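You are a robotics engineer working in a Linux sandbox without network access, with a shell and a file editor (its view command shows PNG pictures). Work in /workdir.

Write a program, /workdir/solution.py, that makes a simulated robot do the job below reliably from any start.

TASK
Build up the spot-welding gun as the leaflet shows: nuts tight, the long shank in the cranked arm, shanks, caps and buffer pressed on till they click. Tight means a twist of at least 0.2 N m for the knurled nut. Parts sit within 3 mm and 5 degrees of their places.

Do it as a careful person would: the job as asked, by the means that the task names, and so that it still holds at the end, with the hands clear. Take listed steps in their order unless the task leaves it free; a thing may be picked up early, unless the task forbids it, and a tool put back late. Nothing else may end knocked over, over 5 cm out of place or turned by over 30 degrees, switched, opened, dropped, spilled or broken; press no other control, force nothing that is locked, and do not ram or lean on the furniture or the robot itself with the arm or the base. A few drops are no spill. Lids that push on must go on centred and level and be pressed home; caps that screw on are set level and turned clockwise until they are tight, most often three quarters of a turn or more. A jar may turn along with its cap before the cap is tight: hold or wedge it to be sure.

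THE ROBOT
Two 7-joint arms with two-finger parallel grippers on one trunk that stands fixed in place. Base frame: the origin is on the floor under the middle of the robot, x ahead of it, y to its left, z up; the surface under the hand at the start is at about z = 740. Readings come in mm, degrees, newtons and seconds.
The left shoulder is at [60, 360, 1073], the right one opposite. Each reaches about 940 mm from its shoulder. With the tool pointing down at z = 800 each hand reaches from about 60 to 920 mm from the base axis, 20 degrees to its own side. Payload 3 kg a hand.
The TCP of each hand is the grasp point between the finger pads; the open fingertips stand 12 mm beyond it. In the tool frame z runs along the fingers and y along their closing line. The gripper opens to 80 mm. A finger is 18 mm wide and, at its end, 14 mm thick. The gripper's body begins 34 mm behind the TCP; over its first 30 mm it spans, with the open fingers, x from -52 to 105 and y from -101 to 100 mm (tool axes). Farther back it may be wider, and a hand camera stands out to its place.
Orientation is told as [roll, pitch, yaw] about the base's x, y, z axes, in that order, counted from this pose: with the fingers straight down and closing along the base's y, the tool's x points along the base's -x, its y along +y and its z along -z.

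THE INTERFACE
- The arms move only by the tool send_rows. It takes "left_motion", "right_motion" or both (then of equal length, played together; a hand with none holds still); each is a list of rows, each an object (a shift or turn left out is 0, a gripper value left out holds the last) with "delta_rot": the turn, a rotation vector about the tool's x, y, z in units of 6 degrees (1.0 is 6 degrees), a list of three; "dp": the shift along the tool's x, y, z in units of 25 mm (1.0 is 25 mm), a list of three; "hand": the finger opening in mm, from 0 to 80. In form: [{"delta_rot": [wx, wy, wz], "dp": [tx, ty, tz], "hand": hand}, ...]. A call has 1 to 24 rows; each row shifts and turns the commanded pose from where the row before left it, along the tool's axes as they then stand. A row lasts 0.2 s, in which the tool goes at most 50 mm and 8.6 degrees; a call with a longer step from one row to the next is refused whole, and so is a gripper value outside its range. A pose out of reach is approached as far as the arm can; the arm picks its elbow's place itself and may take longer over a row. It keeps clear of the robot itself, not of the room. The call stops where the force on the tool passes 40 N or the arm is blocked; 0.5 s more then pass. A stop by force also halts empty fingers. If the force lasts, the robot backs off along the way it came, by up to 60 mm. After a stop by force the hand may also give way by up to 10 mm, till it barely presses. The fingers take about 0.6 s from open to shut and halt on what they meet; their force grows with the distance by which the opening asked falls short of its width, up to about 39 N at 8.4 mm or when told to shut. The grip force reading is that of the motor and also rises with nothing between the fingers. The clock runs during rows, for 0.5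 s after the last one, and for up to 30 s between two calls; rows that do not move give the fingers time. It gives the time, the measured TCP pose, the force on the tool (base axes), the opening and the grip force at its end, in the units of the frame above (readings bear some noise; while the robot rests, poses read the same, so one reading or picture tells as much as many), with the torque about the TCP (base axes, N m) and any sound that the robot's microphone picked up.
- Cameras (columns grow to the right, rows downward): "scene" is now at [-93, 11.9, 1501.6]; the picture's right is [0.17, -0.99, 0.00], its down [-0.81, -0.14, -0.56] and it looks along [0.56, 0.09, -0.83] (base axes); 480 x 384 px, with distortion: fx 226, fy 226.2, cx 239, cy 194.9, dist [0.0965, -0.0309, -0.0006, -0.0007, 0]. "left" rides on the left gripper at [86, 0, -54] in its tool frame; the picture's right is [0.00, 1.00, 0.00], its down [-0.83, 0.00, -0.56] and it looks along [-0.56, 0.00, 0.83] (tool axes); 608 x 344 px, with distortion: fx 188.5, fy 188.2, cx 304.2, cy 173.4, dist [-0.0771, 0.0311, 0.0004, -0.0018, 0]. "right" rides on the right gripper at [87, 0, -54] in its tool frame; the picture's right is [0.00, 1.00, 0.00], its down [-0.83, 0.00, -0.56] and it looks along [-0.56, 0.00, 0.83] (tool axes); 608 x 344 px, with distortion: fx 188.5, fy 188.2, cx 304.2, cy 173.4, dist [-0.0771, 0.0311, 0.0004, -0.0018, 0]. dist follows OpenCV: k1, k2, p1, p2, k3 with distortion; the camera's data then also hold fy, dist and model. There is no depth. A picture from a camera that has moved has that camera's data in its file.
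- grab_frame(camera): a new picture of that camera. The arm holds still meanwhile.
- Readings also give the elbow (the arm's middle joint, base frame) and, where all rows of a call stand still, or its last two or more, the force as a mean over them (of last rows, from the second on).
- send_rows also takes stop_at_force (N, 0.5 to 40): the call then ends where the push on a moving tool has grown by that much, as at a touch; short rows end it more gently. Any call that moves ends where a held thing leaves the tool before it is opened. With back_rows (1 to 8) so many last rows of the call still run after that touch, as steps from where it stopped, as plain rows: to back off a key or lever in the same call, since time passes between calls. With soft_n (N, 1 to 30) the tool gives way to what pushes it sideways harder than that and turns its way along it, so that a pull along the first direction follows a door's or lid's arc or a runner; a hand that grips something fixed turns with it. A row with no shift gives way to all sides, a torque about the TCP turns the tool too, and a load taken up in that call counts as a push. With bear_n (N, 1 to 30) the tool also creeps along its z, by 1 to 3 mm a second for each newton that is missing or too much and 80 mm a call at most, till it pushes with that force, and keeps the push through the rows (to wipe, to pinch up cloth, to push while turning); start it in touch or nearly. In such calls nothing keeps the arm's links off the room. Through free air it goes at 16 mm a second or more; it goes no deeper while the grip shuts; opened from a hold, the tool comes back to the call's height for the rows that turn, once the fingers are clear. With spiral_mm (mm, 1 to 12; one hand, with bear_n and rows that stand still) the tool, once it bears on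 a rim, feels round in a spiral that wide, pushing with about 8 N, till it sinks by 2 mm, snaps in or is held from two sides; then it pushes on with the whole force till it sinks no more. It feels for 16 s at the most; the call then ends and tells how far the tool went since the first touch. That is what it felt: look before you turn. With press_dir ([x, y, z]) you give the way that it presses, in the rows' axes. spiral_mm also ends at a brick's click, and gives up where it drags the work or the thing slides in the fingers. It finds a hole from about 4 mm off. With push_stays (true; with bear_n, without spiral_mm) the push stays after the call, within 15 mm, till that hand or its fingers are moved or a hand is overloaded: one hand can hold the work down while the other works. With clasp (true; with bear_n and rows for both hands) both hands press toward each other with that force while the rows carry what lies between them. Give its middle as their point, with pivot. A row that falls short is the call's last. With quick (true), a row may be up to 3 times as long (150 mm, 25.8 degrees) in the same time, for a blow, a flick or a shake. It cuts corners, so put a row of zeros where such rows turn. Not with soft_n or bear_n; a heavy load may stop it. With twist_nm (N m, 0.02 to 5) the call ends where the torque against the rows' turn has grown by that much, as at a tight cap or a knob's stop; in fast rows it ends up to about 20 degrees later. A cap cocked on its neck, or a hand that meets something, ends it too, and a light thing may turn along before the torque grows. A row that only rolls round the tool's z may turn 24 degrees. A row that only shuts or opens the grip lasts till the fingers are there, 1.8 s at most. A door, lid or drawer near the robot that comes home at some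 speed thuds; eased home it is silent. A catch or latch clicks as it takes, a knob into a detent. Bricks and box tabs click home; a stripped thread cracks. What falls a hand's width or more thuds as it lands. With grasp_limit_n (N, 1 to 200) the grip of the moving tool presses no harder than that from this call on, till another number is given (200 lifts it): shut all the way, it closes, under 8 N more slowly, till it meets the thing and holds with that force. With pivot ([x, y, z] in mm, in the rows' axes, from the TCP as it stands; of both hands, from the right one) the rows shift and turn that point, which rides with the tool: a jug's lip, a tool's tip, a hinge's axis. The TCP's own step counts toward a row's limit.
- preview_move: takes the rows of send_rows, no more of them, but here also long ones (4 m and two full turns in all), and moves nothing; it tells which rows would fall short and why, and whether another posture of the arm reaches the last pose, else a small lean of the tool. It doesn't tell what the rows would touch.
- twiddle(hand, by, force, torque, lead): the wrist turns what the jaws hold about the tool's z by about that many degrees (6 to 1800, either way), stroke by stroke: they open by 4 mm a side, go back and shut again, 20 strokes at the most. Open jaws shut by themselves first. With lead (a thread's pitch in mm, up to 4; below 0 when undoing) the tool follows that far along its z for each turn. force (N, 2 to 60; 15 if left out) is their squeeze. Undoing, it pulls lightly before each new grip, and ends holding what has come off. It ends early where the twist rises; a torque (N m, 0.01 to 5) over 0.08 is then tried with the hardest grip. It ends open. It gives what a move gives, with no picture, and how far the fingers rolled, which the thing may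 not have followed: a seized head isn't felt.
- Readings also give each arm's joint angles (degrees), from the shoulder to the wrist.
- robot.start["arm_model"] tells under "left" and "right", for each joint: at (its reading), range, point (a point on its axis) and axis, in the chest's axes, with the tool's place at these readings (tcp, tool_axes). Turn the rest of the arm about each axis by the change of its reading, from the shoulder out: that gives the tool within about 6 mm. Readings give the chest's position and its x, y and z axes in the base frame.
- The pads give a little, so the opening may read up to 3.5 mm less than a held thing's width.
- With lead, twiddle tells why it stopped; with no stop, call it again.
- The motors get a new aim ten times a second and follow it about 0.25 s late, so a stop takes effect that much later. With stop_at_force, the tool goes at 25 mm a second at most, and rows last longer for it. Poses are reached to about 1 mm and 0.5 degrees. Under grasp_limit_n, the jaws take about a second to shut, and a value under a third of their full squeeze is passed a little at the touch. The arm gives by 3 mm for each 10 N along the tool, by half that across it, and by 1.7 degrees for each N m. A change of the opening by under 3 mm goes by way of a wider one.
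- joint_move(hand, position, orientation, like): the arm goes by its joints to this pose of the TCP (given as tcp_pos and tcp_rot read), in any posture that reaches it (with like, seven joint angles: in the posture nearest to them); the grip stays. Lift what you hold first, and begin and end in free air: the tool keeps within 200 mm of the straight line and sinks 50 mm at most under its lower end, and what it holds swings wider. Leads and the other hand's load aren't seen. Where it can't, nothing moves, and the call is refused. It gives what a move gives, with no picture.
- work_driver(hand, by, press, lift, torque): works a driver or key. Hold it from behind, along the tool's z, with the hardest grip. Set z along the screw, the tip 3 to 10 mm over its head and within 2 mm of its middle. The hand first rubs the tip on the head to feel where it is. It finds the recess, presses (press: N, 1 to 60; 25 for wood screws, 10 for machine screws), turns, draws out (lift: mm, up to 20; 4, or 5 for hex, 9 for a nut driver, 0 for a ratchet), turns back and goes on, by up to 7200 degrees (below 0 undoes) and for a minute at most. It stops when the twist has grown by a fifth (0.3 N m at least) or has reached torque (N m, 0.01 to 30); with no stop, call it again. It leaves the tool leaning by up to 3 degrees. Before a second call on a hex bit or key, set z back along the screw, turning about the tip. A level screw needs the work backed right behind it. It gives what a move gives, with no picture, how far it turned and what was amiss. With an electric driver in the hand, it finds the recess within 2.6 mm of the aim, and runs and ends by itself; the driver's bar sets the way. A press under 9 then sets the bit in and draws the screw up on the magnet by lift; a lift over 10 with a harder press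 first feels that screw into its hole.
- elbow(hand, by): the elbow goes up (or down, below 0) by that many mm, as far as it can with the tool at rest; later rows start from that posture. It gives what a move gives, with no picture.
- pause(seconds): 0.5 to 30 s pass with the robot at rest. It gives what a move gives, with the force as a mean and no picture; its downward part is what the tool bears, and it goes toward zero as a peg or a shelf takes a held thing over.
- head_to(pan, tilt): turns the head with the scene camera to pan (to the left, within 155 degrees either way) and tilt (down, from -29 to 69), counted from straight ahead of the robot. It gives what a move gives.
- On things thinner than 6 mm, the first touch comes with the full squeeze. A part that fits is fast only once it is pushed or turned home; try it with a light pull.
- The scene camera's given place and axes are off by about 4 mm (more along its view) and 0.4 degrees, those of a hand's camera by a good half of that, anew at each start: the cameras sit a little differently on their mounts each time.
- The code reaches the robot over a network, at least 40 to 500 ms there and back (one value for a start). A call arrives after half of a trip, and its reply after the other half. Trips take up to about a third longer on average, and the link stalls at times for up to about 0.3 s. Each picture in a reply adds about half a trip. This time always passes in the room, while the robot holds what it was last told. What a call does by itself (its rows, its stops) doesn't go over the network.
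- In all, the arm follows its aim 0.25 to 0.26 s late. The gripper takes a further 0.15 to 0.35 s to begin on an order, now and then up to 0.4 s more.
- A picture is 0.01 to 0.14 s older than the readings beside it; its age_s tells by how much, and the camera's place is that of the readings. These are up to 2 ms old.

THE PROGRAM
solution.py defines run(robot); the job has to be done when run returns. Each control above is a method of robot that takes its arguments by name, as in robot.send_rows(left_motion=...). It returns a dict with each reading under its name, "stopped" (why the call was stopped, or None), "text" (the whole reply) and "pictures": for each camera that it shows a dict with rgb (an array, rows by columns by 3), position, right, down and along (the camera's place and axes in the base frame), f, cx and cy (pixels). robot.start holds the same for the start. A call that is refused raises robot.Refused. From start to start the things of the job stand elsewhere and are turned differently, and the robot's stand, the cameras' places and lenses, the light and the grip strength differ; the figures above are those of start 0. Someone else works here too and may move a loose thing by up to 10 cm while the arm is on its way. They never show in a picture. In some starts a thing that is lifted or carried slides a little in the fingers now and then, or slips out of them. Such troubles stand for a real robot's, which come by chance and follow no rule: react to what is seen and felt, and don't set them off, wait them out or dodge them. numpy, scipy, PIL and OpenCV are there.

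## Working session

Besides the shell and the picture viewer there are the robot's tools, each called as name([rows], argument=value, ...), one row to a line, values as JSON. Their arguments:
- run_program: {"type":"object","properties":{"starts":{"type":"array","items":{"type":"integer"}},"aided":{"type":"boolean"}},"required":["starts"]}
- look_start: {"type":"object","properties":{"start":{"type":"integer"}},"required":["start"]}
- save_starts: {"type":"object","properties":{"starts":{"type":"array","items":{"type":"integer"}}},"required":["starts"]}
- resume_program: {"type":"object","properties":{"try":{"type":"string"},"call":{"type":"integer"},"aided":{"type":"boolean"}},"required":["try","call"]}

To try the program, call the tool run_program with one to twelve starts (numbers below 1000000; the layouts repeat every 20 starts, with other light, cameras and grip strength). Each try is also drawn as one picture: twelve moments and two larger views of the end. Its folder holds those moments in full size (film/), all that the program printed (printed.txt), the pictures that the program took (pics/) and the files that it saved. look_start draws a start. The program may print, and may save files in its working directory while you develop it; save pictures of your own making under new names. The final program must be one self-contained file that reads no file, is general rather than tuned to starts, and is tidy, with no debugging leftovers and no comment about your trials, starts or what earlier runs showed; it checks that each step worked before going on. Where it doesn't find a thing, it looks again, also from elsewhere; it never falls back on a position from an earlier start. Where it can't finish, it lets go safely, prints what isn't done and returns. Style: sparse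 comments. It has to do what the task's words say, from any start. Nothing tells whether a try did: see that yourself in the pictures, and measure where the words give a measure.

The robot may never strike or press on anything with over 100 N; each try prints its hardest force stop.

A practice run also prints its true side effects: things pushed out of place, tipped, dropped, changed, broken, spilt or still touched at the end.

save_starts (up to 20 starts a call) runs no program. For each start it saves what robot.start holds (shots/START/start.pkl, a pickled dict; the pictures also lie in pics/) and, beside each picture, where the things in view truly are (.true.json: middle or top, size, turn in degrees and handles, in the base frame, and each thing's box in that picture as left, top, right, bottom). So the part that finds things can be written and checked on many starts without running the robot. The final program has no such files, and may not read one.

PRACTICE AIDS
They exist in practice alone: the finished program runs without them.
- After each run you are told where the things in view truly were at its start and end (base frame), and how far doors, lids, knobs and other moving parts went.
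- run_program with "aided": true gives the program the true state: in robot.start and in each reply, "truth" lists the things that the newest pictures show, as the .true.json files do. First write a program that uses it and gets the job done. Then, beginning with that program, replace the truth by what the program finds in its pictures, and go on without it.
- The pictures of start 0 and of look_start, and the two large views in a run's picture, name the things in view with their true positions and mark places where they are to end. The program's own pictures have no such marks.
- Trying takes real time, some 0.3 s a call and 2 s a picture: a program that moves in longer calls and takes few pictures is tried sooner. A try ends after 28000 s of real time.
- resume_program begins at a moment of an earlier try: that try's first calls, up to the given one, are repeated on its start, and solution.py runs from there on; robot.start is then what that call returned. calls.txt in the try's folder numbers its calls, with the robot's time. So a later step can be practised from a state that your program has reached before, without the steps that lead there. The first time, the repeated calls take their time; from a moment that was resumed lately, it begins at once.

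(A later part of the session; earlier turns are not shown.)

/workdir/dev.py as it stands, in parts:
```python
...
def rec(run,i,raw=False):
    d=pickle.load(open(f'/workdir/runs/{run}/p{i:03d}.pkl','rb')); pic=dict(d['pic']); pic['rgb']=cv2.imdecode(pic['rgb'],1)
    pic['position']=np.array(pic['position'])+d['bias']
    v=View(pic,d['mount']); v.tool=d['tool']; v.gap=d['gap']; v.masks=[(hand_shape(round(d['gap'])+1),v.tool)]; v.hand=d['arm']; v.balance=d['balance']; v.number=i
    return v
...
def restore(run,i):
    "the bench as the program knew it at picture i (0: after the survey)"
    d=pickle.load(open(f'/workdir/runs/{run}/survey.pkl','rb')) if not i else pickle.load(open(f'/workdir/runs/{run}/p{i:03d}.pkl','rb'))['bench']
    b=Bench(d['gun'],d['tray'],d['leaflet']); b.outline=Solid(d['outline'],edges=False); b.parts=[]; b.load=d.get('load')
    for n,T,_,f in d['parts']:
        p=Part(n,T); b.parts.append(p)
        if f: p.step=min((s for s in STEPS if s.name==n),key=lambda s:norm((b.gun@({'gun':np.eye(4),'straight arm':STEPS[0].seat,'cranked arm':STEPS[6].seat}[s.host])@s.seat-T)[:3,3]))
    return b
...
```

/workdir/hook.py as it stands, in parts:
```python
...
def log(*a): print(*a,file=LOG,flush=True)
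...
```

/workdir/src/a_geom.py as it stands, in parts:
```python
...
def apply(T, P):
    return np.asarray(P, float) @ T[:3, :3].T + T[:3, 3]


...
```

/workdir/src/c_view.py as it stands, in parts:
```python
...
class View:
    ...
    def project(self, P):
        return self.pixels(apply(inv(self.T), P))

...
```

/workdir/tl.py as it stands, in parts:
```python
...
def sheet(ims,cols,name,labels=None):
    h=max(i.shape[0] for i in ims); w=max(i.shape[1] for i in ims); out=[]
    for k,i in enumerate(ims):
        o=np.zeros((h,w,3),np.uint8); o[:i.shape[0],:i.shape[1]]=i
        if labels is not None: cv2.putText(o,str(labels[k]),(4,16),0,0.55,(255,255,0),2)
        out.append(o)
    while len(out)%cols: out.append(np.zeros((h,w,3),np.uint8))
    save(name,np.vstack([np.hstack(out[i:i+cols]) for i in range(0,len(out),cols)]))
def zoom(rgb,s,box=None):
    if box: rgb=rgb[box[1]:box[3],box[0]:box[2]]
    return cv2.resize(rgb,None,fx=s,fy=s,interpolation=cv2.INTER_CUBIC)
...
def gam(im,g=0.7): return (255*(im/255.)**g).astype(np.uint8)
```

```bash
cd /workdir && grep -h "^END" runs/017*/log.txt; grep -h "^END" runs/016*/log.txt; nproc; python lg.py 017_start41 | head -70 | cut -c1-200
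```

```text
END calls 1577 pics 174 sim 2522.5 real 4195 cpu 291 MB 265
END calls 2897 pics 221 sim 4470.3 real 7152 cpu 317 MB 267
END calls 1384 pics 189 sim 2536.5 real 3862 cpu 349 MB 322
END calls 616 pics 139 sim 1112.0 real 1902 cpu 181 MB 320
END calls 1391 pics 122 sim 2413.0 real 4074 cpu 128 MB 269
END calls 597 pics 153 sim 1141.0 real 1958 cpu 252 MB 326
END calls 1751 pics 266 sim 3172.7 real 5291 cpu 369 MB 322
END calls 1242 pics 159 sim 2213.0 real 3361 cpu 264 MB 265
END calls 1732 pics 252 sim 3243.0 real 5130 cpu 403 MB 270
END calls 1147 pics 177 sim 2168.7 real 3312 cpu 450 MB 266
END calls 2466 pics 439 sim 4392.2 real 6811 cpu 676 MB 265
END calls 1598 pics 250 sim 3119.2 real 4920 cpu 325 MB 322
END calls 1007 pics 101 sim 1524.9 real 2821 cpu 141 MB 265
END calls 773 pics 85 sim 1404.8 real 2507 cpu 82 MB 269
END calls 808 pics 84 sim 1350.1 real 2346 cpu 99 MB 270
END calls 527 pics 78 sim 969.7 real 1620 cpu 84 MB 265
2
== 017_start41
SURVEY gun [645.7 190.1 740.1] missing [] cpu 52
STEP 0 straight arm t89.3 pic20
 !push failed calls 27 at [0.5 0.3 21.1] drop 0 misses [0.2 -0.2] [] pitch 10
 !hold p24 True [0.1 0.3 3.0] [1.2 13.9 0.1]  <T[0.0 0.6 -0.4] t16 y-0>
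 !bring failed gap 15.7
 !set_down
 !search straight arm [499.5 724.7 752.2]
 !review 3 last p27 forgot [] found ['straight arm [499.5 724.6 750.6] t0 <T[0.5 0.4 -0.6] t0 y-0>'] missing []
 !push failed calls 21 at [-1.7 0.8 23.4] drop 0 misses  [] pitch 1
 !hold p31 True [-0.1 -0.0 5.2] [-0.1 -17.1 -0.2]  <T[-0.2 -1.6 -1.1] t16 y-0>
 !bring failed gap 15.9
 !set_down
 !search straight arm [497.8 725.8 751.8]
 !review 3 last p34 forgot [] found ['straight arm [498.2 726.3 750.6] t0 <T[-0.2 -0.3 -0.6] t0 y-0>'] missing []
 !push failed calls 41 at [-1.2 -0.3 20.2] drop 0 misses [-0.6 0.6] [1.4 -0.6] [-1.1 -0.4] [1.1 0.2] [] pitch 1
 !bring failed gap 15.5
 !set_down
 !search straight arm [499.5 725.0 752.4]
 !review 3 last p41 forgot [] found ['straight arm [500.1 725.5 750.4] t0 <T[-0.1 -0.5 -0.4] t0 y-0>'] missing []
STEP 3 buffer t661.0 pic54
 choose 24.2 relay L-31/0 y-135 buffer [397.3 -117.5 749.7] t180 <T[-0.3 -0.5 -0.7] t0> 15s
 !set_down
 !search buffer [426.0 -123.2 751.8]
 !review 3 last p59 forgot [] found ['buffer [425.1 -128.6 748.9] t89 <T[-0.1 -0.4 0.1] t87>'] missing []
STEP 7 large bush t960.2 pic76
 !push failed calls 78 at [-0.4 0.8 20.0] drop 3 misses [-0.3 0.8] [0.1 0.9] [1.1 0.8] [0.5 0.4] [0.3 0.4] [-0.3 0.5] [0.4 0.5] [0.2 0.5] [-0.0 0.8] [0.2 0.7] [-0.1 0.7] [-0.1 0.7] [] pitch 0
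 !push failed calls 95 at [-0.3 0.4 19.1] drop 3 misses [0.3 1.0] [0.5 1.0] [0.4 0.8] [0.3 0.7] [0.5 0.7] [0.4 0.6] [0.3 0.6] [0.2 0.7] [0.3 0.7] [0.3 0.4] [0.2 0.4] [-0.0 0.5] [] pitch 0
 !set_down
 !search large bush [449.7 175.2 751.6]
 !review 3 last p83 forgot [] found ['large bush [450.2 175.8 752.0] t0 <T[-0.2 0.2 0.0] t0>'] missing []
 !push failed calls 78 at [-0.3 0.3 21.9] drop 3 misses [1.1 -0.3] [0.8 0.1] [0.6 -0.1] [0.4 -0.0] [0.6 -0.1] [0.6 0.1] [0.5 -0.2] [0.6 -0.1] [-0.0 0.3] [-0.1 -0.2] [0.4 0.1] [0.0 -0.1] [] pitch 0
 !push failed calls 95 at [0.0 1.0 18.4] drop 3 misses [-0.3 0.9] [-0.5 0.6] [-0.5 0.7] [-0.3 0.7] [-0.3 0.5] [-0.4 0.6] [-0.4 0.8] [-0.5 0.4] [-0.5 0.3] [0.1 1.2] [0.0 0.9] [0.1 1.0] [] pitch 0
 !set_down
 !search large bush [451.5 177.9 751.7]
 !review 3 last p90 forgot [] found ['large bush [451.2 178.3 752.0] t0 <T[-0.2 -0.3 -0.0] t0>'] missing []
 !push failed calls 80 at [0.8 -0.5 20.3] drop 3 misses [1.3 -0.8] [1.1 -0.7] [1.0 -0.6] [1.1 -0.6] [1.1 -0.8] [1.0 -0.9] [1.0 -0.7] [1.0 -0.7] [0.9 -0.7] [0.8 -0.8] [0.8 -0.6] [0.7 -0.5] [] pitch 1
 !push failed calls 94 at [-0.2 -0.2 20.2] drop 3 misses [-0.1 0.2] [-0.2 -0.2] [0.1 0.0] [0.1 0.1] [-0.2 0.3] [-0.2 -0.1] [-0.2 0.1] [0.1 0.0] [-0.2 0.1] [-0.0 0.0] [-0.3 0.1] [-0.2 0.1] [] pitch 6
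 !set_down
 !search large bush [448.9 175.0 752.1]
 !review 3 last p98 forgot [] found ['large bush [447.4 175.5 752.1] t0 <T[0.6 -0.5 -0.1] t0>'] missing []
 !push failed calls 80 at [-0.8 -0.4 20.9] drop 3 misses [-1.2 -0.2] [-1.0 -0.5] [-1.2 -0.3] [-1.2 -0.2] [-1.2 -0.3] [-1.0 -0.2] [-1.0 -0.1] [-1.0 -0.1] [-1.4 -0.1] [-0.9 -0.2] [-1.0 -0.2] [-0.8 -0.3]
 !push failed calls 94 at [-0.5 -1.0 20.2] drop 3 misses [-1.8 -1.1] [-1.1 -0.9] [-1.3 -0.8] [-1.2 -1.3] [-1.0 -1.1] [-0.9 -0.9] [-0.8 -0.9] [-0.8 -1.0] [-0.9 -1.0] [-0.7 -1.0] [-0.7 -1.0] [-1.1 -0.9]
 !set_down
 !search large bush [449.8 174.0 752.8]
 !review 3 last p105 forgot [] found ['large bush [448.4 174.0 751.9] t0 <T[-0.4 -0.0 0.1] t0>'] missing []
 !push failed calls 82 at [0.7 -0.7 20.8] drop 3 misses [0.6 -1.1] [0.5 -1.1] [0.7 -0.8] [0.6 -0.9] [0.6 -0.9] [0.7 -1.0] [0.6 -0.8] [0.5 -1.0] [0.7 -1.0] [0.4 -1.0] [0.6 -1.1] [0.5 -0.9] [] pitch 10
 !push failed calls 94 at [0.2 -1.0 19.3] drop 3 misses [-1.4 -1.3] [-1.0 -1.2] [-0.9 -1.1] [-1.2 -1.3] [-1.1 -1.3] [-1.3 -1.3] [-1.1 -1.1] [-1.3 -1.2] [-0.8 -1.1] [-1.1 -1.1] [-1.1 -1.0] [-1.6 -1.2] 
 !set_down
 !search large bush [449.8 174.9 752.0]
 !review 3 last p112 forgot [] found ['large bush [446.9 175.5 751.9] t0 <T[0.1 0.5 0.1] t0>'] missing []
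 !bring failed gap 28.0
 !set_down
 !search large bush [449.3 174.8 752.6]
 !review 3 last p117 forgot [] found ['large bush [449.3 174.1 751.9] t0 <T[-0.3 -0.1 0.1] t0>'] missing []
 !push failed calls 76 at [-0.5 -0.2 20.3] drop 3 misses [-0.1 0.9] [0.4 0.8] [-0.2 0.7] [0.5 0.3] [0.2 -0.1] [-0.1 0.2] [-0.2 0.2] [-0.3 0.1] [-0.5 -0.0] [-0.1 -0.0] [0.3 0.0] [-0.0 -0.1] [] pitch 11
 !push failed calls 95 at [-0.6 0.1 19.0] drop 3 misses [0.6 0.5] [0.4 0.1] [0.0 -0.0] [0.1 0.1] [-0.1 0.1] [0.0 0.1] [0.3 0.3] [0.1 0.3] [0.4 0.2] [0.1 0.1] [0.1 0.1] [-0.2 0.2] [] pitch 11
 !set_down
 !search large bush [451.5 174.8 752.3]
 !review 3 last p124 forgot [] found ['large bush [452.6 175.9 752.0] t0 <T[0.4 0.1 0.0] t0>'] missing []
 !search large bush [452.6 175.9 752.0]
 !review 3 last p128 forgot [] found ['large bush [493.9 121.4 752.0] t0 <T[0.1 0.6 -0.0] t0>'] missing []
 !take failed
 !bring failed gap 28.7
 !set_down
 !search large bush [450.3 175.2 752.7]
 !review 3 last p133 forgot [] found ['large bush [449.8 174.4 751.9] t0 <T[0.2 -0.4 0.1] t0>'] missing []
 !bring failed gap 28.0
 !set_down
 !search large bush [449.8 225.3 752.3]
```

```bash
cd /workdir && for d in runs/017* runs/016*; do echo $d $(stat -c %y $d/scene3.pkl | cut -c12-19) $(stat -c %y $d/log.txt | cut -c12-19) $(stat -c %y $d/film.png | cut -c12-19); done; python - <<'E'
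import glob,re
import numpy as np
rows=[]
for f in sorted(glob.glob('/workdir/runs/017*/log.txt')):
    t=[float(m) for m in re.findall(r'^STEP \d+ [a-z ]+ t([\d.]+)',open(f).read(),re.M)]
    rows.append(np.r_[t[0],np.diff(t),[np.nan]*20][:20]); print(f[-10:-8],' '.join('%4.0f'%x for x in rows[-1]))
print('md',' '.join('%4.0f'%x for x in np.nanmedian(rows,0)),np.nansum(np.nanmedian(rows,0)))
E
```

```text
runs/017_start40 02:01:25 03:11:08 00:00:00
runs/017_start41 02:03:47 04:02:48 00:00:00
runs/017_start42 02:02:42 03:06:49 00:00:00
runs/017_start43 02:03:50 02:35:22 00:00:00
runs/017_start44 02:02:49 03:10:26 00:00:00
runs/017_start45 02:02:51 02:35:16 00:00:00
runs/017_start46 02:01:21 03:29:20 00:00:00
runs/017_start47 02:02:33 02:58:23 00:00:00
runs/017_start48 02:01:24 03:26:43 00:00:00
runs/017_start49 02:03:57 02:59:00 00:00:00
runs/017_start50 02:01:15 03:54:34 00:00:00
runs/017_start51 02:03:54 03:25:43 00:00:00
runs/016_start23 23:42:15 00:29:08 00:00:00
runs/016_start24 23:42:15 00:23:55 00:00:00
runs/016_start30 23:42:14 00:21:13 00:00:00
runs/016_start33 23:42:15 00:09:08 00:00:00
40   78   86   44  142  198   74   63  119  115   70   61   58  148  145   40  165  177   44   79  103
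41   89  363   58  151  114   54   57   74 2302   69   72   52  145  145   45  169  182   39   71   72
42   87   92   62  151   45   54   65   69  574   73   88  130  159  162   51  nan  nan  nan  nan  nan
43   87   93   62  156   54   53   69   61  nan  nan  nan  nan  nan  nan  nan  nan  nan  nan  nan  nan
44   89  136   66  154   52   59   56   90   68   55   91   57  166  161   58  177  184   47   94  114
45   83  128   57  209   49  109  nan  nan  nan  nan  nan  nan  nan  nan  nan  nan  nan  nan  nan  nan
46   88   96   60  152   56   61   79   69   77   63   71  124  158  146   49  200  173   58   78  104
47   84   81   52  151   42   72  179   55   69   50   62   59  150  149   53  172  231   67   73  110
48  102   89   59  160  216   67   72   66  156   48   54  126  163  157  111  201  288   50  108  121
49   82  113   70  137   47   51   52   77   62   44   59  122  148  145   63  nan  nan  nan  nan  nan
50   94  136   48  149   63   54   65   72  135   94   59  130  152  151  126  213  269   67   91  108
51   94   99  154  167   57   69  106   65  131   58   65   55  166  162   95  176  202   48   80  206
md   87   98   60  152   55   60   65   69  123   60   64   90  155  150   56  176  193   49   79  109 1949.7500000000005
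```

```bash
cd /workdir && python lg.py 017_start41 0,4,6,7 | cut -c1-170 | grep -v "search\|set_down" | head -60; python lg.py 017_start41 7 i | cut -c1-100 | sed -n 6,50p
```

```text
STEP 0 straight arm t89.3 pic20
 choose 4.0 fit L9/0 y-73 straight arm [436.5 268.8 751.0] t0 <T[0.5 0.2 -1.0] t0 y-0> 0s
  approach p21 q0.85 off [0.4 0.2 -0.1] -0.0  <T[0.2 0.0 -0.9] t0 y-0>
  take gap 15.7/16.0 q0.78  <T[0.6 -0.8 -0.9] t0 y-0>
  hold p23 True [0.2 0.0 0.8] [0.6 -0.2 0.4]  <T[-0.0 0.3 -1.1] t3 y-0>
 !push failed calls 27 at [0.5 0.3 21.1] drop 0 misses [0.2 -0.2] [] pitch 10
 !hold p24 True [0.1 0.3 3.0] [1.2 13.9 0.1]  <T[0.0 0.6 -0.4] t16 y-0>
 !bring failed gap 15.7
 !review 3 last p27 forgot [] found ['straight arm [499.5 724.6 750.6] t0 <T[0.5 0.4 -0.6] t0 y-0>'] missing []
 choose 0.8 fit L0/0 y-89 straight arm [499.5 724.6 750.6] t0 <T[0.5 0.4 -0.6] t0 y-0> 0s
  approach p28 q0.82 off [-0.1 0.9 0.3] -0.1  <T[0.5 -0.5 -0.9] t0 y-0>
  take gap 15.6/16.0 q0.80  <T[-0.4 -1.0 -0.8] t0 y-0>
  hold p30 True [0.1 -0.0 -0.0] [-0.2 -0.8 -0.1]  <T[-0.1 -0.8 -0.8] t0 y-0>
 !push failed calls 21 at [-1.7 0.8 23.4] drop 0 misses  [] pitch 1
 !hold p31 True [-0.1 -0.0 5.2] [-0.1 -17.1 -0.2]  <T[-0.2 -1.6 -1.1] t16 y-0>
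 !bring failed gap 15.9
 !review 3 last p34 forgot [] found ['straight arm [498.2 726.3 750.6] t0 <T[-0.2 -0.3 -0.6] t0 y-0>'] missing []
 choose 3.4 fit L0/0 y30 straight arm [498.2 726.3 750.6] t0 <T[-0.2 -0.3 -0.6] t0 y-0> 0s
  approach p35 q0.82 off [-0.9 -0.5 0.0] -0.0  <T[0.7 0.2 -0.6] t0 y-0>
  take gap 15.4/16.0 q0.81  <T[0.9 -0.2 -0.8] t0 y-0>
  hold p37 True [0.1 -0.1 0.3] [-0.7 -0.7 -0.1]  <T[-0.2 -1.6 -0.3] t1 y-0>
 !push failed calls 41 at [-1.2 -0.3 20.2] drop 0 misses [-0.6 0.6] [1.4 -0.6] [-1.1 -0.4] [1.1 0.2] [] pitch 1
  hold p38 True [0.4 -0.1 1.2] [-2.9 -12.8 -0.5]  <T[0.2 -1.8 -1.0] t13 y-0>
 !bring failed gap 15.5
 !review 3 last p41 forgot [] found ['straight arm [500.1 725.5 750.4] t0 <T[-0.1 -0.5 -0.4] t0 y-0>'] missing []
 choose 3.9 fit L0/0 y30 straight arm [500.1 725.5 750.4] t0 <T[-0.1 -0.5 -0.4] t0 y-0> 0s
  approach p42 q0.85 off [-0.1 -0.0 -0.0] 0.0  <T[-0.0 -0.5 -0.4] t0 y-0>
  take gap 15.8/16.0 q0.80  <T[0.5 0.4 -0.5] t0 y-0>
  hold p44 True [-0.2 -0.0 0.3] [-0.1 -0.4 -0.2]  <T[0.2 -0.3 -0.1] t0 y-0>
  push calls 25 at [-1.2 0.4 0.8] drop 0 misses  [] pitch 0
  hold p45 True [0.0 -0.1 0.1] [0.2 -0.2 0.0]  <T[0.3 -0.2 -0.3] t0 y0>
  seen [46] h0.5 q0.85  <T[0.2 0.1 -0.1] t0 y0>
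  fast []
STEP 4 washer t775.0 pic62
 choose 4.5 fit L24/0 y-150 washer [676.7 -59.1 757.6] t0 <T[0.3 -0.9 -0.6] t0> 1s
  approach p63 q0.80 off [-0.0 -0.7 0.1] 0.0  <T[0.4 -0.3 -0.7] t0>
  take gap 33.1/34.0 q0.75  <T[0.5 0.5 -0.2] t1>
  hold p65 True [0.0 0.0 0.0] [0.0 0.0 0.0]  <T[0.3 -0.3 -0.9] t1>
  push calls 21 at [1.4 0.5 14.2] drop 14 misses  [] pitch 25
  seen [66] h1.4 q0.90  <T[0.3 -0.1 -0.5] t0>
  fast []
STEP 6 cranked arm t886.5 pic70
 choose 0.1 fit L0/0 y25 cranked arm [492.5 579.3 760.6] t0 <T[0.5 0.7 -0.6] t0 y0> 0s
  approach p71 q0.74 off [0.1 0.1 0.1] -0.1  <T[0.4 0.6 -0.8] t0 y0>
  take gap 7.5/7.6 q0.59  <T[1.3 -0.2 -1.1] t0 y0>
  hold p73 True [0.1 -1.1 -0.2] [-0.0 -0.0 -2.1]  <T[-0.0 -0.8 -1.4] t1 y-0>
  push calls 24 at [-1.4 -0.3 2.6] drop 0 misses  [] pitch 0
  hold p74 True [0.4 -0.9 1.1] [0.0 0.3 -2.2]  <T[0.6 -0.9 -1.4] t0 y-0>
  hold p75 True [0.2 -0.6 0.5] [0.2 -0.4 -1.8]  <T[-0.2 -1.5 -1.2] t0 y-0>
  trued
  seen [76] h-0.1 q0.48  <T[-0.7 -1.0 -0.1] t0 y3>
  fast []
STEP 7 large bush t960.2 pic76
 choose 3.4 fit L0/0 y-29 large bush [758.2 15.6 752.2] t0 <T[0.8 -0.6 -0.2] t0> 1s
  approach p77 q0.83 off [0.6 -1.0 -0.0] 0.0  <T[0.2 0.4 -0.2] t0>
  take gap 28.9/30.0 q0.00  <T[0.4 -0.6 -0.2] t0>
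  hold p79 True [0.0 0.0 0.0] [0.0 0.0 0.0]  <T[-0.2 -0.7 0.0] t0>
 !push failed calls 78 at [-0.4 0.8 20.0] drop 3 misses [-0.3 0.8] [0.1 0.9] [1.1 0.8] [0.5 0.4] [0.3 0.4] [-0.3 0.5] [0.4 0.5] [0.2 0.5] [-0.0 0.8] [0.2 0.7] [-0.1 0.7] 
  hold p80 True [0.0 0.0 0.0] [0.0 0.0 0.0]  <T[0.9 -1.2 -0.4] t2>
 !push failed calls 95 at [-0.3 0.4 19.1] drop 3 misses [0.3 1.0] [0.5 1.0] [0.4 0.8] [0.3 0.7] [0.5 0.7] [0.4 0.6] [0.3 0.6] [0.2 0.7] [0.3 0.7] [0.3 0.4] [0.2 0.4] [-0.
    . at [0.0 -0.2 60.4] F [0.7 -1.4 2.3] 
    . at [-0.6 0.9 53.6] F [-0.6 1.0 -0.1] 
    . at [-0.0 0.0 51.4] F [-0.5 1.1 -0.5] 
    . at [-0.0 0.0 51.5] F [-1.5 0.9 -0.2] 
    . at [0.3 0.1 50.3] F [-0.6 0.2 0.1] 
    . at [0.2 0.2 48.4] F [-0.6 0.8 -0.5] 
    . at [-0.5 -0.4 47.1] F [-0.1 0.2 0.5] 
    . at [-0.6 -0.3 40.4] F [-0.3 1.6 -0.3] 
    . at [-0.8 -0.3 39.6] F [-0.3 1.4 -0.1] 
    . at [-1.2 0.6 38.5] F [-0.6 1.3 0.2] 
    . at [-0.8 -0.3 37.1] F [-1.1 -0.1 -0.4] 
    . at [0.4 0.1 36.0] F [0.0 -0.1 -0.3] 
    . at [0.2 -0.0 34.9] F [-0.0 0.9 -0.5] 
    . at [-0.2 -0.0 33.2] F [-0.3 0.2 -0.7] 
    . at [-0.7 -0.2 32.0] F [0.2 1.4 0.3] 
    . at [-0.9 0.9 25.9] F [-0.4 0.8 0.0] 
    . at [-0.8 1.0 23.2] F [0.3 2.7 -0.3] 
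    . at [-0.8 0.8 22.0] F [0.7 1.4 0.2] 
    . at [-0.5 1.2 20.9] F [0.1 1.5 0.6] 
    . at [-0.4 0.8 20.3] F [0.2 1.0 2.1] 
    . at [-0.5 0.8 20.3] F [0.0 -0.9 4.1] 
    . at [-0.2 0.8 20.2] F [1.2 0.2 7.9] 
    . at [-0.3 0.8 20.2] F [1.8 -1.4 6.9] 
    . at [-0.4 0.9 20.3] F [1.9 1.3 1.8] 
    . at [-0.1 0.7 20.1] F [0.1 0.5 4.0] 
    . at [0.0 0.7 20.0] F [0.6 -0.3 5.9] 
    . at [0.1 0.9 20.0] F [0.3 -1.3 6.3] 
    . at [-0.1 0.6 20.2] F [1.3 2.9 0.5] 
    . at [0.1 0.6 20.1] F [-1.0 3.0 0.4] 
    . at [0.0 0.6 20.1] F [-0.9 1.7 2.7] 
    . at [0.1 0.6 19.9] F [2.3 1.0 4.3] 
    . at [0.6 0.6 19.7] F [0.2 -0.3 7.6] 
    . at [1.1 0.8 19.5] F [0.0 -1.2 10.3] 
    . at [-0.1 0.7 21.0] F [1.0 4.2 -0.3] 
    . at [-0.0 0.5 20.2] F [-0.2 4.9 0.7] 
    . at [0.1 0.5 19.9] F [-0.3 2.8 3.5] 
    . at [0.1 0.5 19.9] F [0.2 2.3 6.5] 
    . at [0.5 0.4 19.7] F [-0.3 1.7 6.9] 
    . at [-0.2 0.6 20.0] F [2.5 4.2 0.9] 
    . at [-0.2 0.6 20.0] F [2.3 4.5 2.0] 
    . at [-0.1 0.5 19.9] F [1.0 2.5 6.3] 
    . at [0.3 0.4 19.7] F [0.4 1.1 7.7] 
    . at [-0.5 0.6 20.4] F [1.7 2.5 -0.6] 
    . at [-0.5 0.6 20.4] F [0.7 3.9 -0.5] 
    . at [-0.5 0.6 20.1] F [0.2 3.5 2.1] 
```

```bash
cd /workdir && for s in 40 42 43 44 46 47 48 49 50 51; do echo == $s; python lg.py 017_start$s 6,7 | grep -v "search\|approach" | sed -E 's/misses (\[[^]]*\] ){3,}/misses MANY /' | cut -c1-150 | head -32; done
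```

```text
== 40
STEP 6 cranked arm t684.1 pic52
 choose 0.8 fit L0/0 y-113 cranked arm [482.6 562.4 760.6] t0 <T[-0.6 -0.4 -0.6] t0 y0> 0s
  take gap 7.3/7.6 q0.64  <T[-1.7 -0.4 -1.1] t0 y0>
 !travel failed left [528.8 148.0 885.5] [536.1 372.9 844.4] stopped in row 7 (left hand): the held thing left the tool
 !bring failed gap 0.0
 !review 3 last p57 forgot [] found [] missing ['cranked arm']
 !review 8 last p62 forgot [] found ['cranked arm [492.1 547.7 760.7] t0 <T[-0.1 0.3 -0.7] t0 y-0>'] missing []
 choose 0.7 fit L0/0 y-107 cranked arm [492.1 547.7 760.7] t0 <T[-0.1 0.3 -0.7] t0 y-0> 0s
  take gap 7.5/7.6 q0.62  <T[-1.5 -0.7 -1.0] t0 y-0>
  hold p65 True [0.0 -0.3 -0.4] [-0.1 0.5 -0.3]  <T[-0.7 -0.9 -1.4] t0 y0>
  push calls 26 at [0.8 -0.0 1.8] drop 0 misses  [] pitch 1
  hold p66 True [0.3 -0.4 0.4] [0.0 0.0 -1.2]  <T[-1.1 -1.1 -1.4] t0 y-0>
  hold p67 True [0.2 -0.3 -0.1] [0.1 0.5 -0.3]  <T[-0.9 -1.0 -1.3] t0 y-0>
  trued
  seen [68] h0.6 q0.80  <T[-1.6 -0.7 0.2] t1 y-0>
  fast []
STEP 7 large bush t802.9 pic68
 choose 2.4 fit L9/0 y-90 large bush [503.3 -93.2 752.3] t0 <T[-1.3 0.2 -0.3] t0> 1s
  take gap 28.4/30.0 q0.69  <T[-1.3 0.5 -0.8] t1>
 !bring failed gap 28.4
 !set_down
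  elbow sag 68
 !review 3 last p73 forgot ['side plate [331.8 110.6 745.6] t0 <T[-35.8 67.4 -0.6] t0 y-5>'] found ['side plate [297.2 178.3 745.8] t0 <T[-1.2 -0.3 -0
 choose 1.5 fit R0/0 y59 large bush [273.6 48.8 752.2] t0 <T[-0.6 0.2 -0.2] t0> 1s
  elbow sag 98
  take gap 28.8/30.0 q0.76  <T[-0.7 0.1 -0.8] t0>
  hold p76 True [0.0 0.0 0.0] [0.0 0.0 0.0]  <T[-0.2 -0.4 -1.0] t0>
 !push calls 32 at [-0.2 0.6 3.8] drop 3 misses [0.4 0.2] [] pitch 0
  seen [77] h2.3 q0.84  <T[-0.8 0.1 1.2] t1>
  fast []
== 42
STEP 6 cranked arm t556.0 pic44
 choose 4.7 fit L0/0 y81 cranked arm [369.3 359.6 760.6] t0 <T[-1.3 1.4 -0.6] t0 y-0> 0s
  elbow sag 155
  take gap 7.3/7.6 q0.56  <T[-1.0 1.8 -0.5] t0 y-0>
 !hold p47 True [-0.5 0.1 1.4] [-1.0 -1.4 -0.7]  <T[-1.9 0.4 1.2] t0 y1>
  push calls 25 at [0.3 -0.1 -0.5] drop 0 misses  [] pitch 2
  hold p48 True [-0.3 -0.3 0.3] [0.3 -0.7 -0.7]  <T[-1.9 -0.1 1.0] t1 y1>
  seen [49] h0.5 q0.49  <T[-2.7 -0.2 0.4] t1 y2>
  fast []
STEP 7 large bush t624.9 pic49
 choose 39.1 relay L-3/0 y-9 large bush [685.9 144.8 752.5] t180 <T[-0.9 0.2 -0.5] t180> 10s
  elbow sag 137
  take gap 16.7/17.4 q0.67  <T[-1.1 0.5 -1.3] t180>
 !set_down
 !review 3 last p54 forgot [] found ['large bush [350.8 -99.9 752.0] t180'] missing []
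 choose 37.4 relay R51/0 y-240 large bush [350.8 -99.9 752.0] t180 12s
  elbow sag 66
  take gap 16.7/17.4 q0.49  <T[-0.2 0.2 -0.3] t180>
 !set_down
  elbow sag 101
  elbow sag 79
 !review 3 last p59 forgot [] found ['large bush [404.6 293.8 751.9] t73 <T[-1.6 1.2 -0.9] t73>'] missing []
 choose 9.3 relay L31/0 y89 large bush [404.6 293.8 751.9] t73 <T[-1.6 1.2 -0.9] t73> 9s
  take gap 28.7/30.0 q0.64  <T[-1.8 0.7 -1.0] t73>
 !set_down
  elbow sag 280
 !review 3 last p64 forgot [] found ['large bush [450.4 300.9 752.0] t0 <T[-1.4 0.1 -0.0] t0>'] missing []
 choose 1.5 fit L0/0 y-15 large bush [450.4 300.9 752.0] t0 <T[-1.4 0.1 -0.0] t0> 1s
  take gap 29.4/30.0 q0.69  <T[-1.5 1.2 0.1] t0>
  hold p67 True [0.0 0.0 0.0] [0.0 0.0 0.0]  <T[-1.6 1.1 -0.2] t0>
 !push failed calls 80 at [-0.7 -0.1 20.7] drop 3 misses MANY pitch 0
  hold p68 True [-1.3 -0.1 -0.4] [0.0 -6.7 -0.0]  <T[-1.1 0.5 0.5] t7>
== 43
STEP 6 cranked arm t573.2 pic44
 choose 2.4 fit L0/0 y-93 cranked arm [351.9 530.6 760.1] t0 <T[0.1 -0.6 -0.1] t0 y0> 0s
  take gap 7.3/7.6 q0.59  <T[-0.6 -1.0 -0.6] t0 y0>
  hold p47 True [-0.1 -0.1 -0.3] [-0.1 0.4 -0.1]  <T[0.5 -0.8 -1.2] t0 y0>
  push calls 26 at [-0.4 -0.9 1.9] drop 0 misses  [] pitch 1
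  hold p48 True [0.3 -0.1 0.2] [0.1 0.3 -0.7]  <T[0.3 -1.1 -0.7] t0 y0>
  seen [49] h0.5 q0.67  <T[-0.8 -1.0 0.5] t1 y1>
  fast []
STEP 7 large bush t634.5 pic49
 choose 35.7 relay R-36/0 y89 large bush [645.6 -195.4 752.2] t180 <T[0.4 -0.6 -0.2] t180> 13s
  elbow sag 124
  take gap 16.9/17.4 q0.72  <T[0.3 -1.0 -0.6] t179>
 !set_down
 !unwind right [92.9 28.4 -22.0 111.1 -42.2 63.0 -50.4]
  elbow sag 284
  elbow sag 81
  elbow sag 69
 !review 3 last p54 forgot [] found [] missing ['large bush']
 !review 8 last p59 forgot [] found [] missing ['large bush']
  elbow sag 92
  elbow sag 77
 !review 26 last p77 forgot [] found [] missing ['large bush']
  elbow sag 69
  elbow sag 75
  elbow sag 78
  elbow sag 81
  elbow sag 88
 !review 44 last p95 forgot [] found [] missing ['large bush']
 !review 3 last p98 forgot [] found [] missing ['large bush']
 !review 8 last p103 forgot [] found [] missing ['large bush']
  elbow sag 79
  elbow sag 114
== 44
STEP 6 cranked arm t612.5 pic49
 choose 6.6 fit L24/0 y79 cranked arm [312.0 498.0 760.5] t0 <T[1.0 -1.0 -0.5] t0 y0> 2s
  elbow sag 83
  take gap 7.1/7.6 q0.68  <T[0.8 -0.9 -0.6] t0 y0>
  hold p52 True [0.1 -0.4 -0.5] [-0.4 -0.6 0.1]  <T[0.5 -0.3 -1.2] t0 y0>
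  push calls 24 at [-0.8 1.6 1.8] drop 0 misses  [] pitch 26
  hold p53 True [0.1 0.1 -0.4] [0.4 -0.6 -0.1]  <T[-0.0 -1.2 -1.2] t0 y1>
  hold p54 True [0.1 0.1 -0.1] [-0.0 -0.2 -0.1]  <T[-0.2 -0.1 -1.1] t0 y0>
  trued
  seen [55] h1.3 q0.71  <T[-0.7 -1.3 0.7] t1 y0>
  fast []
STEP 7 large bush t702.9 pic55
 choose 1.5 fit R0/0 y15 large bush [653.3 -155.2 751.7] t0 <T[0.7 -0.8 0.3] t0> 1s
  take gap 27.7/30.0 q0.77  <T[-0.0 0.1 -0.1] t2>
  hold p58 True [0.0 0.0 0.0] [0.0 0.0 0.0]  <T[0.5 -0.1 0.2] t2>
  push calls 26 at [-0.1 -0.4 3.1] drop 3 misses  [] pitch 0
  seen [59] h1.5 q0.96  <T[0.2 -0.4 1.7] t1>
  fast []
== 46
STEP 6 cranked arm t591.5 pic46
 choose 0.2 fit L0/0 y-21 cranked arm [448.3 593.6 761.2] t0 <T[0.7 1.4 -1.2] t0 y-0> 0s
  take gap 7.3/7.6 q0.64  <T[0.4 -0.2 -1.4] t0 y-0>
  hold p49 True [0.1 -0.2 -0.3] [-0.1 0.3 -0.1]  <T[-0.7 0.3 -2.1] t0 y0>
  push calls 25 at [-1.7 0.9 1.4] drop 0 misses  [] pitch 0
  hold p50 True [0.3 0.2 0.2] [0.2 0.1 -0.1]  <T[-0.3 0.1 -1.6] t0 y-0>
  hold p51 True [-0.1 0.2 0.4] [0.2 -0.2 0.0]  <T[-0.4 0.3 -1.2] t0 y-0>
  trued
  seen [52] h0.5 q0.81  <T[-1.4 -0.8 -0.2] t1 y0>
  fast []
STEP 7 large bush t660.2 pic52
 choose 1.5 fit L0/0 y-59 large bush [331.5 -271.8 752.8] t0 <T[-0.5 0.8 -0.8] t0> 1s
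  take gap 28.6/30.0 q0.78  <T[-1.0 0.8 -1.0] t0>
  hold p55 True [0.0 0.0 0.0] [0.0 0.0 0.0]  <T[-0.9 0.6 -0.7] t0>
 !push calls 36 at [-0.3 -0.0 3.0] drop 3 misses MANY pitch 0
  seen [56] h1.4 q0.91  <T[-0.5 1.1 0.8] t1>
  fast []
== 47
STEP 6 cranked arm t660.5 pic55
 choose 0.4 fit L0/0 y-64 cranked arm [567.4 600.3 760.6] t0 0s
  take gap 7.5/7.6 q0.63  <T[1.0 -1.1 -0.8] t0 y0>
  hold p58 True [0.1 -0.2 -0.4] [-0.0 0.4 -0.2] 
  push calls 23 at [0.1 -0.1 1.8] drop 0 misses  [] pitch 0
  hold p59 True [0.2 0.0 -0.1] [0.0 0.4 -0.3] 
  seen [60] h1.0 q0.78 
  fast []
STEP 7 large bush t715.7 pic60
 choose 2.1 fit L0/0 y-59 large bush [514.3 -240.9 752.1] t0 1s
  take gap 28.1/30.0 q0.77  <T[0.1 0.2 0.1] t0>
  hold p63 True [0.0 0.0 0.0] [0.0 0.0 0.0] 
 !push calls 32 at [0.4 0.4 3.6] drop 3 misses [0.2 0.3] [] pitch 0
  seen [64] h1.1 q0.80 
  fast []
== 48
STEP 6 cranked arm t764.7 pic70
 choose 0.5 fit L0/0 y-80 cranked arm [470.5 570.8 761.6] t0 <T[0.5 -1.8 -1.6] t0 y-0> 0s
  elbow sag 87
  take gap 7.1/7.6 q0.60  <T[-0.2 -2.3 -1.7] t0 y-0>
  hold p73 True [0.1 -0.0 -0.3] [0.1 0.2 -0.0]  <T[0.3 -2.2 -2.3] t0 y0>
  push calls 21 at [1.6 -0.3 1.7] drop 0 misses  [] pitch 1
  hold p74 True [0.0 0.4 0.0] [0.0 0.3 0.7]  <T[0.5 -2.3 -1.8] t0 y-0>
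  seen [75] h2.1 q0.75  <T[1.1 -3.1 -0.5] t1 y-1>
  fast []
STEP 7 large bush t831.2 pic75
 choose 7.6 relay R-9/0 y-267 large bush [646.5 2.3 752.0] t73 <T[0.5 -0.3 -1.0] t73> 10s
  take gap 28.3/30.0 q0.44  <T[1.2 -0.8 1.0] t72>
 !set_down
  elbow sag 92
 !review 3 last p80 forgot [] found ['large bush [448.6 100.2 752.5] t0 <T[0.4 0.8 -0.5] t0>'] missing []
 choose 1.5 fit L0/0 y-45 large bush [448.6 100.2 752.5] t0 <T[0.4 0.8 -0.5] t0> 1s
  elbow sag 118
  take gap 28.7/30.0 q0.82  <T[-0.7 -0.8 -0.6] t1>
  hold p83 True [0.0 0.0 0.0] [0.0 0.0 0.0]  <T[-0.2 -1.3 -0.9] t1>
 !push calls 37 at [-0.2 0.5 3.0] drop 3 misses MANY pitch 0
  seen [84] h1.0 q0.88  <T[0.1 -1.3 0.5] t0>
  fast []
== 49
STEP 6 cranked arm t552.1 pic53
 choose 6.2 fit L5/0 y47 cranked arm [349.7 404.7 759.6] t0 <T[-0.7 1.3 0.4] t0 y-0> 2s
  elbow sag 95
  take gap 7.3/7.6 q0.68  <T[-0.7 1.8 -0.3] t0 y-0>
 !hold p56 True [-3.4 -3.4 1.7] [1.0 3.5 -12.3]  <T[0.3 1.2 1.4] t6 y-1>
  hold p57 True [0.2 0.1 -0.5] [-0.5 2.0 0.5]  <T[-0.1 0.2 0.9] t2 y-1>
  push calls 23 at [-0.3 -0.3 -0.1] drop 0 misses  [] pitch 1
  hold p58 True [0.3 -0.1 -0.3] [-0.2 -0.4 0.1]  <T[-0.5 -0.2 -0.2] t1 y-1>
  hold p59 True [0.1 -0.1 0.0] [-0.0 -0.1 0.0]  <T[0.3 -0.1 -0.0] t1 y-0>
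  trued
  seen [60] h0.7 q0.83  <T[-0.7 0.4 0.3] t1 y0>
  fast []
STEP 7 large bush t628.9 pic60
 choose 1.9 fit L0/0 y-59 large bush [360.7 -318.1 752.3] t0 <T[-0.7 1.1 -0.3] t0> 1s
  take gap 28.1/30.0 q0.80  <T[-0.5 0.6 -0.4] t0>
  hold p63 True [0.0 0.0 0.0] [0.0 0.0 0.0]  <T[-0.7 1.3 -0.3] t1>
  push calls 28 at [0.4 -0.2 2.9] drop 3 misses  [] pitch 0
  seen [64] h1.2 q0.92  <T[-0.7 1.2 1.3] t1>
  fast []
== 50
STEP 6 cranked arm t608.7 pic53
 choose 0.6 fit L0/0 y-83 cranked arm [514.2 677.7 760.7] t0 <T[0.8 0.3 -0.7] t0 y0> 0s
  take gap 7.4/7.6 q0.61  <T[0.5 -0.4 -1.4] t0 y0>
  hold p56 True [0.4 -0.6 -0.2] [-0.1 0.3 -1.3]  <T[1.1 -1.0 -1.5] t0 y-0>
  push calls 29 at [1.1 1.5 2.7] drop 0 misses  [] pitch 0
 !hold p57 True [0.3 0.1 1.5] [0.4 0.2 -0.2]  <T[0.6 -0.5 -1.6] t0 y-0>
  hold p58 True [0.0 0.1 0.4] [-0.1 -0.4 -0.3]  <T[0.5 -1.3 -1.1] t0 y-0>
  trued
  seen [59] h1.1 q0.79  <T[0.3 -1.5 -0.2] t1 y0>
  fast []
STEP 7 large bush t681.1 pic59
 choose 5.7 relay R0/0 y15 large bush [739.3 -124.6 752.3] t0 <T[0.7 0.6 -0.3] t0> 8s
  elbow sag 92
  take gap 27.8/30.0 q0.79  <T[0.7 -0.7 -0.8] t0>
 !set_down
 !review 3 last p64 forgot [] found ['large bush [425.0 149.1 752.1] t0 <T[0.0 -0.1 -0.1] t0>'] missing []
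 choose 1.5 fit L0/0 y-29 large bush [425.0 149.1 752.1] t0 <T[0.0 -0.1 -0.1] t0> 1s
  take gap 28.8/30.0 q0.79  <T[-0.1 -0.0 -0.6] t1>
  hold p67 True [0.0 0.0 0.0] [0.0 0.0 0.0]  <T[-0.4 0.1 -0.5] t0>
 !push calls 36 at [-0.1 0.7 3.5] drop 3 misses MANY pitch 0
  seen [68] h0.9 q0.89  <T[0.4 0.3 0.8] t1>
  fast []
== 51
STEP 6 cranked arm t746.7 pic62
 choose 7.2 fit L25/0 y-1 cranked arm [285.6 476.9 760.3] t0 <T[0.4 1.1 -0.3] t0 y0> 2s
  elbow sag 78
  take gap 7.4/7.6 q0.66  <T[0.5 0.8 -0.7] t0 y0>
  hold p65 True [0.2 0.2 -0.1] [0.1 0.1 0.0]  <T[0.2 0.0 -0.7] t0 y-0>
  push calls 23 at [-0.1 0.3 1.1] drop 0 misses  [] pitch 25
  hold p66 True [0.0 0.1 -0.0] [0.1 -0.0 -0.1]  <T[0.2 0.5 -0.8] t0 y-0>
  seen [67] h1.0 q0.79  <T[0.5 0.2 0.1] t1 y0>
  fast []
STEP 7 large bush t811.5 pic67
 choose 2.4 fit L9/0 y-120 large bush [347.6 -29.6 752.0] t0 <T[0.4 0.6 -0.0] t0> 1s
  take gap 28.0/30.0 q0.66  <T[0.4 1.1 -0.3] t0>
 !bring failed gap 28.0
 !set_down
 !review 3 last p72 forgot [] found ['large bush [300.5 124.3 751.8] t0 <T[0.5 0.7 0.2] t0>'] missing []
 choose 1.5 fit R0/0 y45 large bush [300.5 124.3 751.8] t0 <T[0.5 0.7 0.2] t0> 1s
  take gap 27.9/30.0 q0.75  <T[1.1 0.9 -0.2] t0>
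  hold p75 True [0.0 0.0 0.0] [0.0 0.0 0.0]  <T[0.9 0.0 0.3] t0>
 !push calls 33 at [0.1 0.6 3.1] drop 3 misses [0.4 0.2] [] pitch 0
  seen [76] h1.4 q0.90  <T[0.4 1.0 1.1] t0>
  fast []
```

```bash
cd /workdir && cat src/c_view.py && sed -n 1,262p src/a_geom.py | grep -n "^def \|^class " 
```

```text
# ---------------------------------------------------------------- pictures and model fitting

PAINTS = [None, 'bench', 'steel', 'white', 'silver', 'grey', 'black', 'copper', 'brass', 'red', 'green']


@functools.cache
def lens_rays(size, f, c, dist):
    """The direction of every second pixel, in the camera's frame."""
    uv = np.stack(np.meshgrid(np.arange(0.5, size[0], 2), np.arange(0.5, size[1], 2)), -1).reshape(-1, 1, 2)
    K = np.array([[f[0], 0, c[0]], [0, f[1], c[1]], [0, 0, 1]])
    xy = cv2.undistortPointsIter(uv, K, np.array(dist), None, None, (3, 30, 1e-6))[:, 0]
    return unit(np.c_[xy, np.ones(len(xy))])


class View:
    """A picture with its camera. `mount` corrects the camera's given pose."""

    def __init__(self, pic, mount=None, masks=()):
        self.img = cv2.GaussianBlur(np.asarray(pic['rgb'], np.float32), (0, 0), 0.6)
        self.size = np.array(self.img.shape[1::-1])
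        self.f = np.array([pic['f'], pic.get('fy', pic['f'])], float)
        self.c = np.array([pic['cx'], pic['cy']], float)
        self.dist = np.array(pic.get('dist', np.zeros(5)), float)
        u, _, v = np.linalg.svd(np.array([pic['right'], pic['down'], pic['along']], float).T)
        self.given = shift(pic['position'])
        self.given[:3, :3] = u @ v
        self.T = self.given if mount is None else self.given @ mount
        self.masks = list(masks)
        self.balance = self.depth = self.expected = None

    @property
    def eye(self):
        return self.T[:3, 3]

    def pixels(self, C):
        """Pixels of points given in the camera's frame."""
        depth = np.maximum(C[..., 2], 0.2 * norm(C))
        k1, k2, p1, p2, k3 = self.dist.tolist()
        x, y = C[..., 0] / depth, C[..., 1] / depth
        r2 = np.minimum(x * x + y * y, 4.5)
        g = 1 + r2 * (k1 + r2 * (k2 + r2 * k3)) + 2 * (p1 * y + p2 * x)
        return np.stack([(x * g + p2 * r2) * self.f[0] + self.c[0], (y * g + p1 * r2) * self.f[1] + self.c[1]], -1)

    def project(self, P):
        return self.pixels(apply(inv(self.T), P))

    def expect(self, things):
        """Draws the known things, to tell for each pixel how far off they are and of what paint."""
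        rays = lens_rays(*map(tuple, (self.size, self.f, self.c, self.dist)))
        depth = (BENCH_LEVEL - self.eye[2]) / np.minimum(rays @ self.T[2, :3], -0.01)
        paint = np.full(len(rays), PAINTS.index('bench'), np.uint8)
        for shape, T in self.masks + list(things):
            seat = inv(T) @ self.T
            to_centre = apply(inv(seat), shape.centre)
            near = np.flatnonzero(rays @ to_centre > np.sqrt(max(to_centre @ to_centre - shape.radius ** 2, 0))
                                  - 1e3 * (norm(to_centre) < shape.radius))
            turned = rays[near] @ seat[:3, :3].T
            for solid in shape.solids:
                entry = solid.entry(seat[:3, 3], turned)
                paint[near[entry < depth[near]]] = PAINTS.index(solid.paint)
                depth[near] = np.minimum(depth[near], entry)
        self.depth, self.expected = (cv2.resize(a.reshape(self.size[1] // 2, -1), self.size, interpolation=cv2.INTER_NEAREST)
                                     for a in (depth.astype(np.float32), paint))
        return self

    def window(self, low, high):
        cut = np.s_[low[1]:high[1], low[0]:high[0]]
        return SimpleNamespace(img=self.img[cut], depth=self.depth[cut], expected=self.expected[cut], balance=self.balance)

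    def sample(self, uv, img=None):
        uv = np.asarray(uv, np.float32)
        img = self.img if img is None else img
        count = uv.size // 2
        flat = np.resize(uv, (count // 1024 + 1, min(count + 1, 1024), 2))
        out = cv2.remap(img, flat, None, cv2.INTER_LINEAR, borderMode=cv2.BORDER_REPLICATE)
        return out.reshape((-1,) + img.shape[2:])[:count].reshape(uv.shape[:-1] + img.shape[2:])

    def holds(self, uv, border=3):
        inside = (uv > border) & (uv < self.size - 1 - border)
        return inside[..., 0] & inside[..., 1]

    def sees(self, P, others=(), border=3):
        """Which points lie in the picture with none of the (shape, pose) pairs in front of them."""
        uv = self.project(P)
        ok = self.holds(uv, border) & ((P - self.eye) @ self.T[:3, 2] > 10)
        if self.depth is not None:
            ok &= norm(P - self.eye) < self.sample(uv, self.depth) + 4
        for shape, T in list(others) + (self.masks if self.depth is None else []):
            if ok.any():
                back = inv(T)
                ok[ok] = ~shape.blocks(apply(back, self.eye), apply(back, P[ok]))
        return ok

    def edge_profiles(self, P, T, reach):
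        """Colour contrast across the model's edges, at half-pixel steps out to +-reach."""
        uv = self.project(P)
        along = unit(self.project(P + 0.2 * T) - uv)
        across = along[:, ::-1] * (1, -1)
        steps = np.arange(-2 * reach - 2, 2 * reach + 3) / 2
        line = uv[:, None] + steps[:, None] * across[:, None]
        colour = np.mean([self.sample(line + k * along[:, None]) for k in (-1, 0, 1)], 0)
        slope = norm(colour[:, 2:] - colour[:, :-2])
        return uv, across, steps[1:-1], slope, slope / (norm(colour.mean(1))[:, None] + 40)

    def find_edges(self, P, T, reach):
        """For each model edge point: the pixel of the likeliest picture edge, its normal and a weight."""
        uv, across, steps, slope, contrast = self.edge_profiles(P, T, reach)
        peak = (slope[:, 1:-1] >= slope[:, :-2]) & (slope[:, 1:-1] > slope[:, 2:])
        strength = contrast[:, 1:-1] / (contrast[:, 1:-1] + 0.12) * peak
        k = (strength * np.exp(-0.5 * (steps[1:-1] / reach) ** 2)).argmax(1)
        i = np.arange(len(P))
        a, b, c = slope[i, k], slope[i, k + 1], slope[i, k + 2]
        offset = steps[k + 1] + 0.25 * np.clip((a - c) / np.minimum(a - 2 * b + c, -1e-6), -1, 1)
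        return uv + offset[:, None] * across, across, np.maximum(strength[i, k] - 0.1, 0)


def seen_edges(view, shape, T, others=(), most=350):
    index = shape.visible_edges(apply(inv(T), view.eye))
    index = index[view.sees(apply(T, shape.P[index]), others)]
    return index[np.linspace(0, len(index) - 1, min(most, len(index))).astype(int)]


def align(scene, spread, reaches, others=()):
    """Fits parameters so that model edges fall on picture edges.

    scene(x) lists (view, camera pose, shape, pose); spread is the prior's width for each parameter.
    """
    x = np.zeros(len(spread))
    prior = np.diag(1 / np.asarray(spread, float) ** 2)
    for reach in reaches:
        found = []
        for view, camera, shape, T in scene(x):
            view.T = camera
            index = seen_edges(view, shape, T, others)
            edges = len(index) and view.find_edges(apply(T, shape.P[index]), shape.T[index] @ T[:3, :3].T, reach)
            found.append((index, edges))
        if sum(len(index) for index, _ in found) < 10:
            break

        def misfit(x):
            return np.concatenate([((view.pixels(apply(inv(camera) @ T, shape.P[index])) - e[0]) * e[1]).sum(1)
                                   for (view, camera, shape, T), (index, e) in zip(scene(x), found) if e])

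        weight = np.concatenate([e[2] for _, e in found if e])
        r = misfit(x)
        J = np.transpose([(misfit(x + 0.01 * d) - r) / 0.01 for d in np.eye(len(x))])
        step = np.zeros(len(x))
        for _ in range(6):
            w = weight / (1 + ((r + J @ step) / (0.3 * reach)) ** 2)
            step = -np.linalg.solve(J.T @ (J * w[:, None]) + prior, J.T @ (w * r) + prior @ x)
        x = x + step
    return x


def fit(views, shape, T, spread, reaches=(4, 3, 2, 1.5, 1.5), others=(), about=None):
    """Refines a pose. spread: the doubt in x, y, z and in the turns about them; 0 keeps one fixed."""
    spread = np.asarray(spread, float)
    free = np.flatnonzero(spread)
    frame = shift(apply(T, shape.centre)) if about is None else about
    local = inv(frame) @ T

    def posed(x):
        v = np.zeros(6)
        v[free] = x
        return frame @ twist(v) @ local

    return posed(align(lambda x: [(v, v.T, shape, posed(x)) for v in views], spread[free], reaches, others))


def edge_score(views, shape, T, others=()):
    """The share of the model's edges that the pictures confirm, and how many were in sight."""
    hits = []
    for view in views:
        index = seen_edges(view, shape, T, others)
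        if len(index):
            P = apply(T, shape.P[index])
            uv, across, weight = view.find_edges(P, shape.T[index] @ T[:3, :3].T, 2)
            hits.append(np.minimum(weight / 0.25, 1) * np.exp(-(norm(uv - view.project(P)) / 0.9) ** 2))
    return (np.concatenate(hits).mean(), sum(map(len, hits))) if hits else (0.0, 0)
21:def shift(*p):
27:def turn(axis, angle=1.0):
33:def twist(v):
37:def inv(T):
44:def apply(T, P):
48:def rotvec(T):
52:def norm(v):
56:def unit(v):
60:def sideways(v, axis):
64:def angle_between(a, b):
68:def heading(v):
72:def wrap(a, period=360):
76:def turned_about(T, point, axis, angle=1.0):
80:def between(A, B, t):
86:def apart(A, B):
91:def cheapest(options, count=None):
95:def least(*options):
99:def climb(cost, start, vary, rounds):
108:def level_grid(x0, x1, y0, y1, z, step):
115:def circle(x, y, r, n=24):
120:def prism(outline, z0, z1):
124:def box(x0, x1, y0, y1, z0, z1, r=0):
129:def post(x, y, r, z0, z1):
133:def lathe(*profile):
137:def rod(a, b, r):
145:def hole(centre, r, facing=Z):
152:def bore(x, y, r, z0, z1):
156:def outline_mark(corners, spacing=2.5):
166:class Solid:
202:class Shape:
234:class Bulk:
```

```bash
cd /workdir && cat > t.py <<'E'
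from dev import *
ims=[];lab=[]
for s,i in ((41,75),(41,76),(41,79),(42,48),(42,49),(42,67),(46,52),(50,59)):
    run=f'017_start{s}'; v=rec(run,i); b=restore(run,i)
    c=v.project(apply(b.gun,(-25,15,55))); size=np.array((200,150)); lo=np.clip(c-size/2,0,v.size-size).astype(int)
    ims.append(gam(zoom(np.clip(v.img,0,255).astype(np.uint8),2,list(np.r_[lo,lo+size])),0.7)); lab.append(f'{s}:{i}')
sheet(ims,4,'v/a.png',lab)
E
OMP_NUM_THREADS=1 PYTHONPATH=.:$PYTHONPATH python t.py
```

```text
(no output)
```

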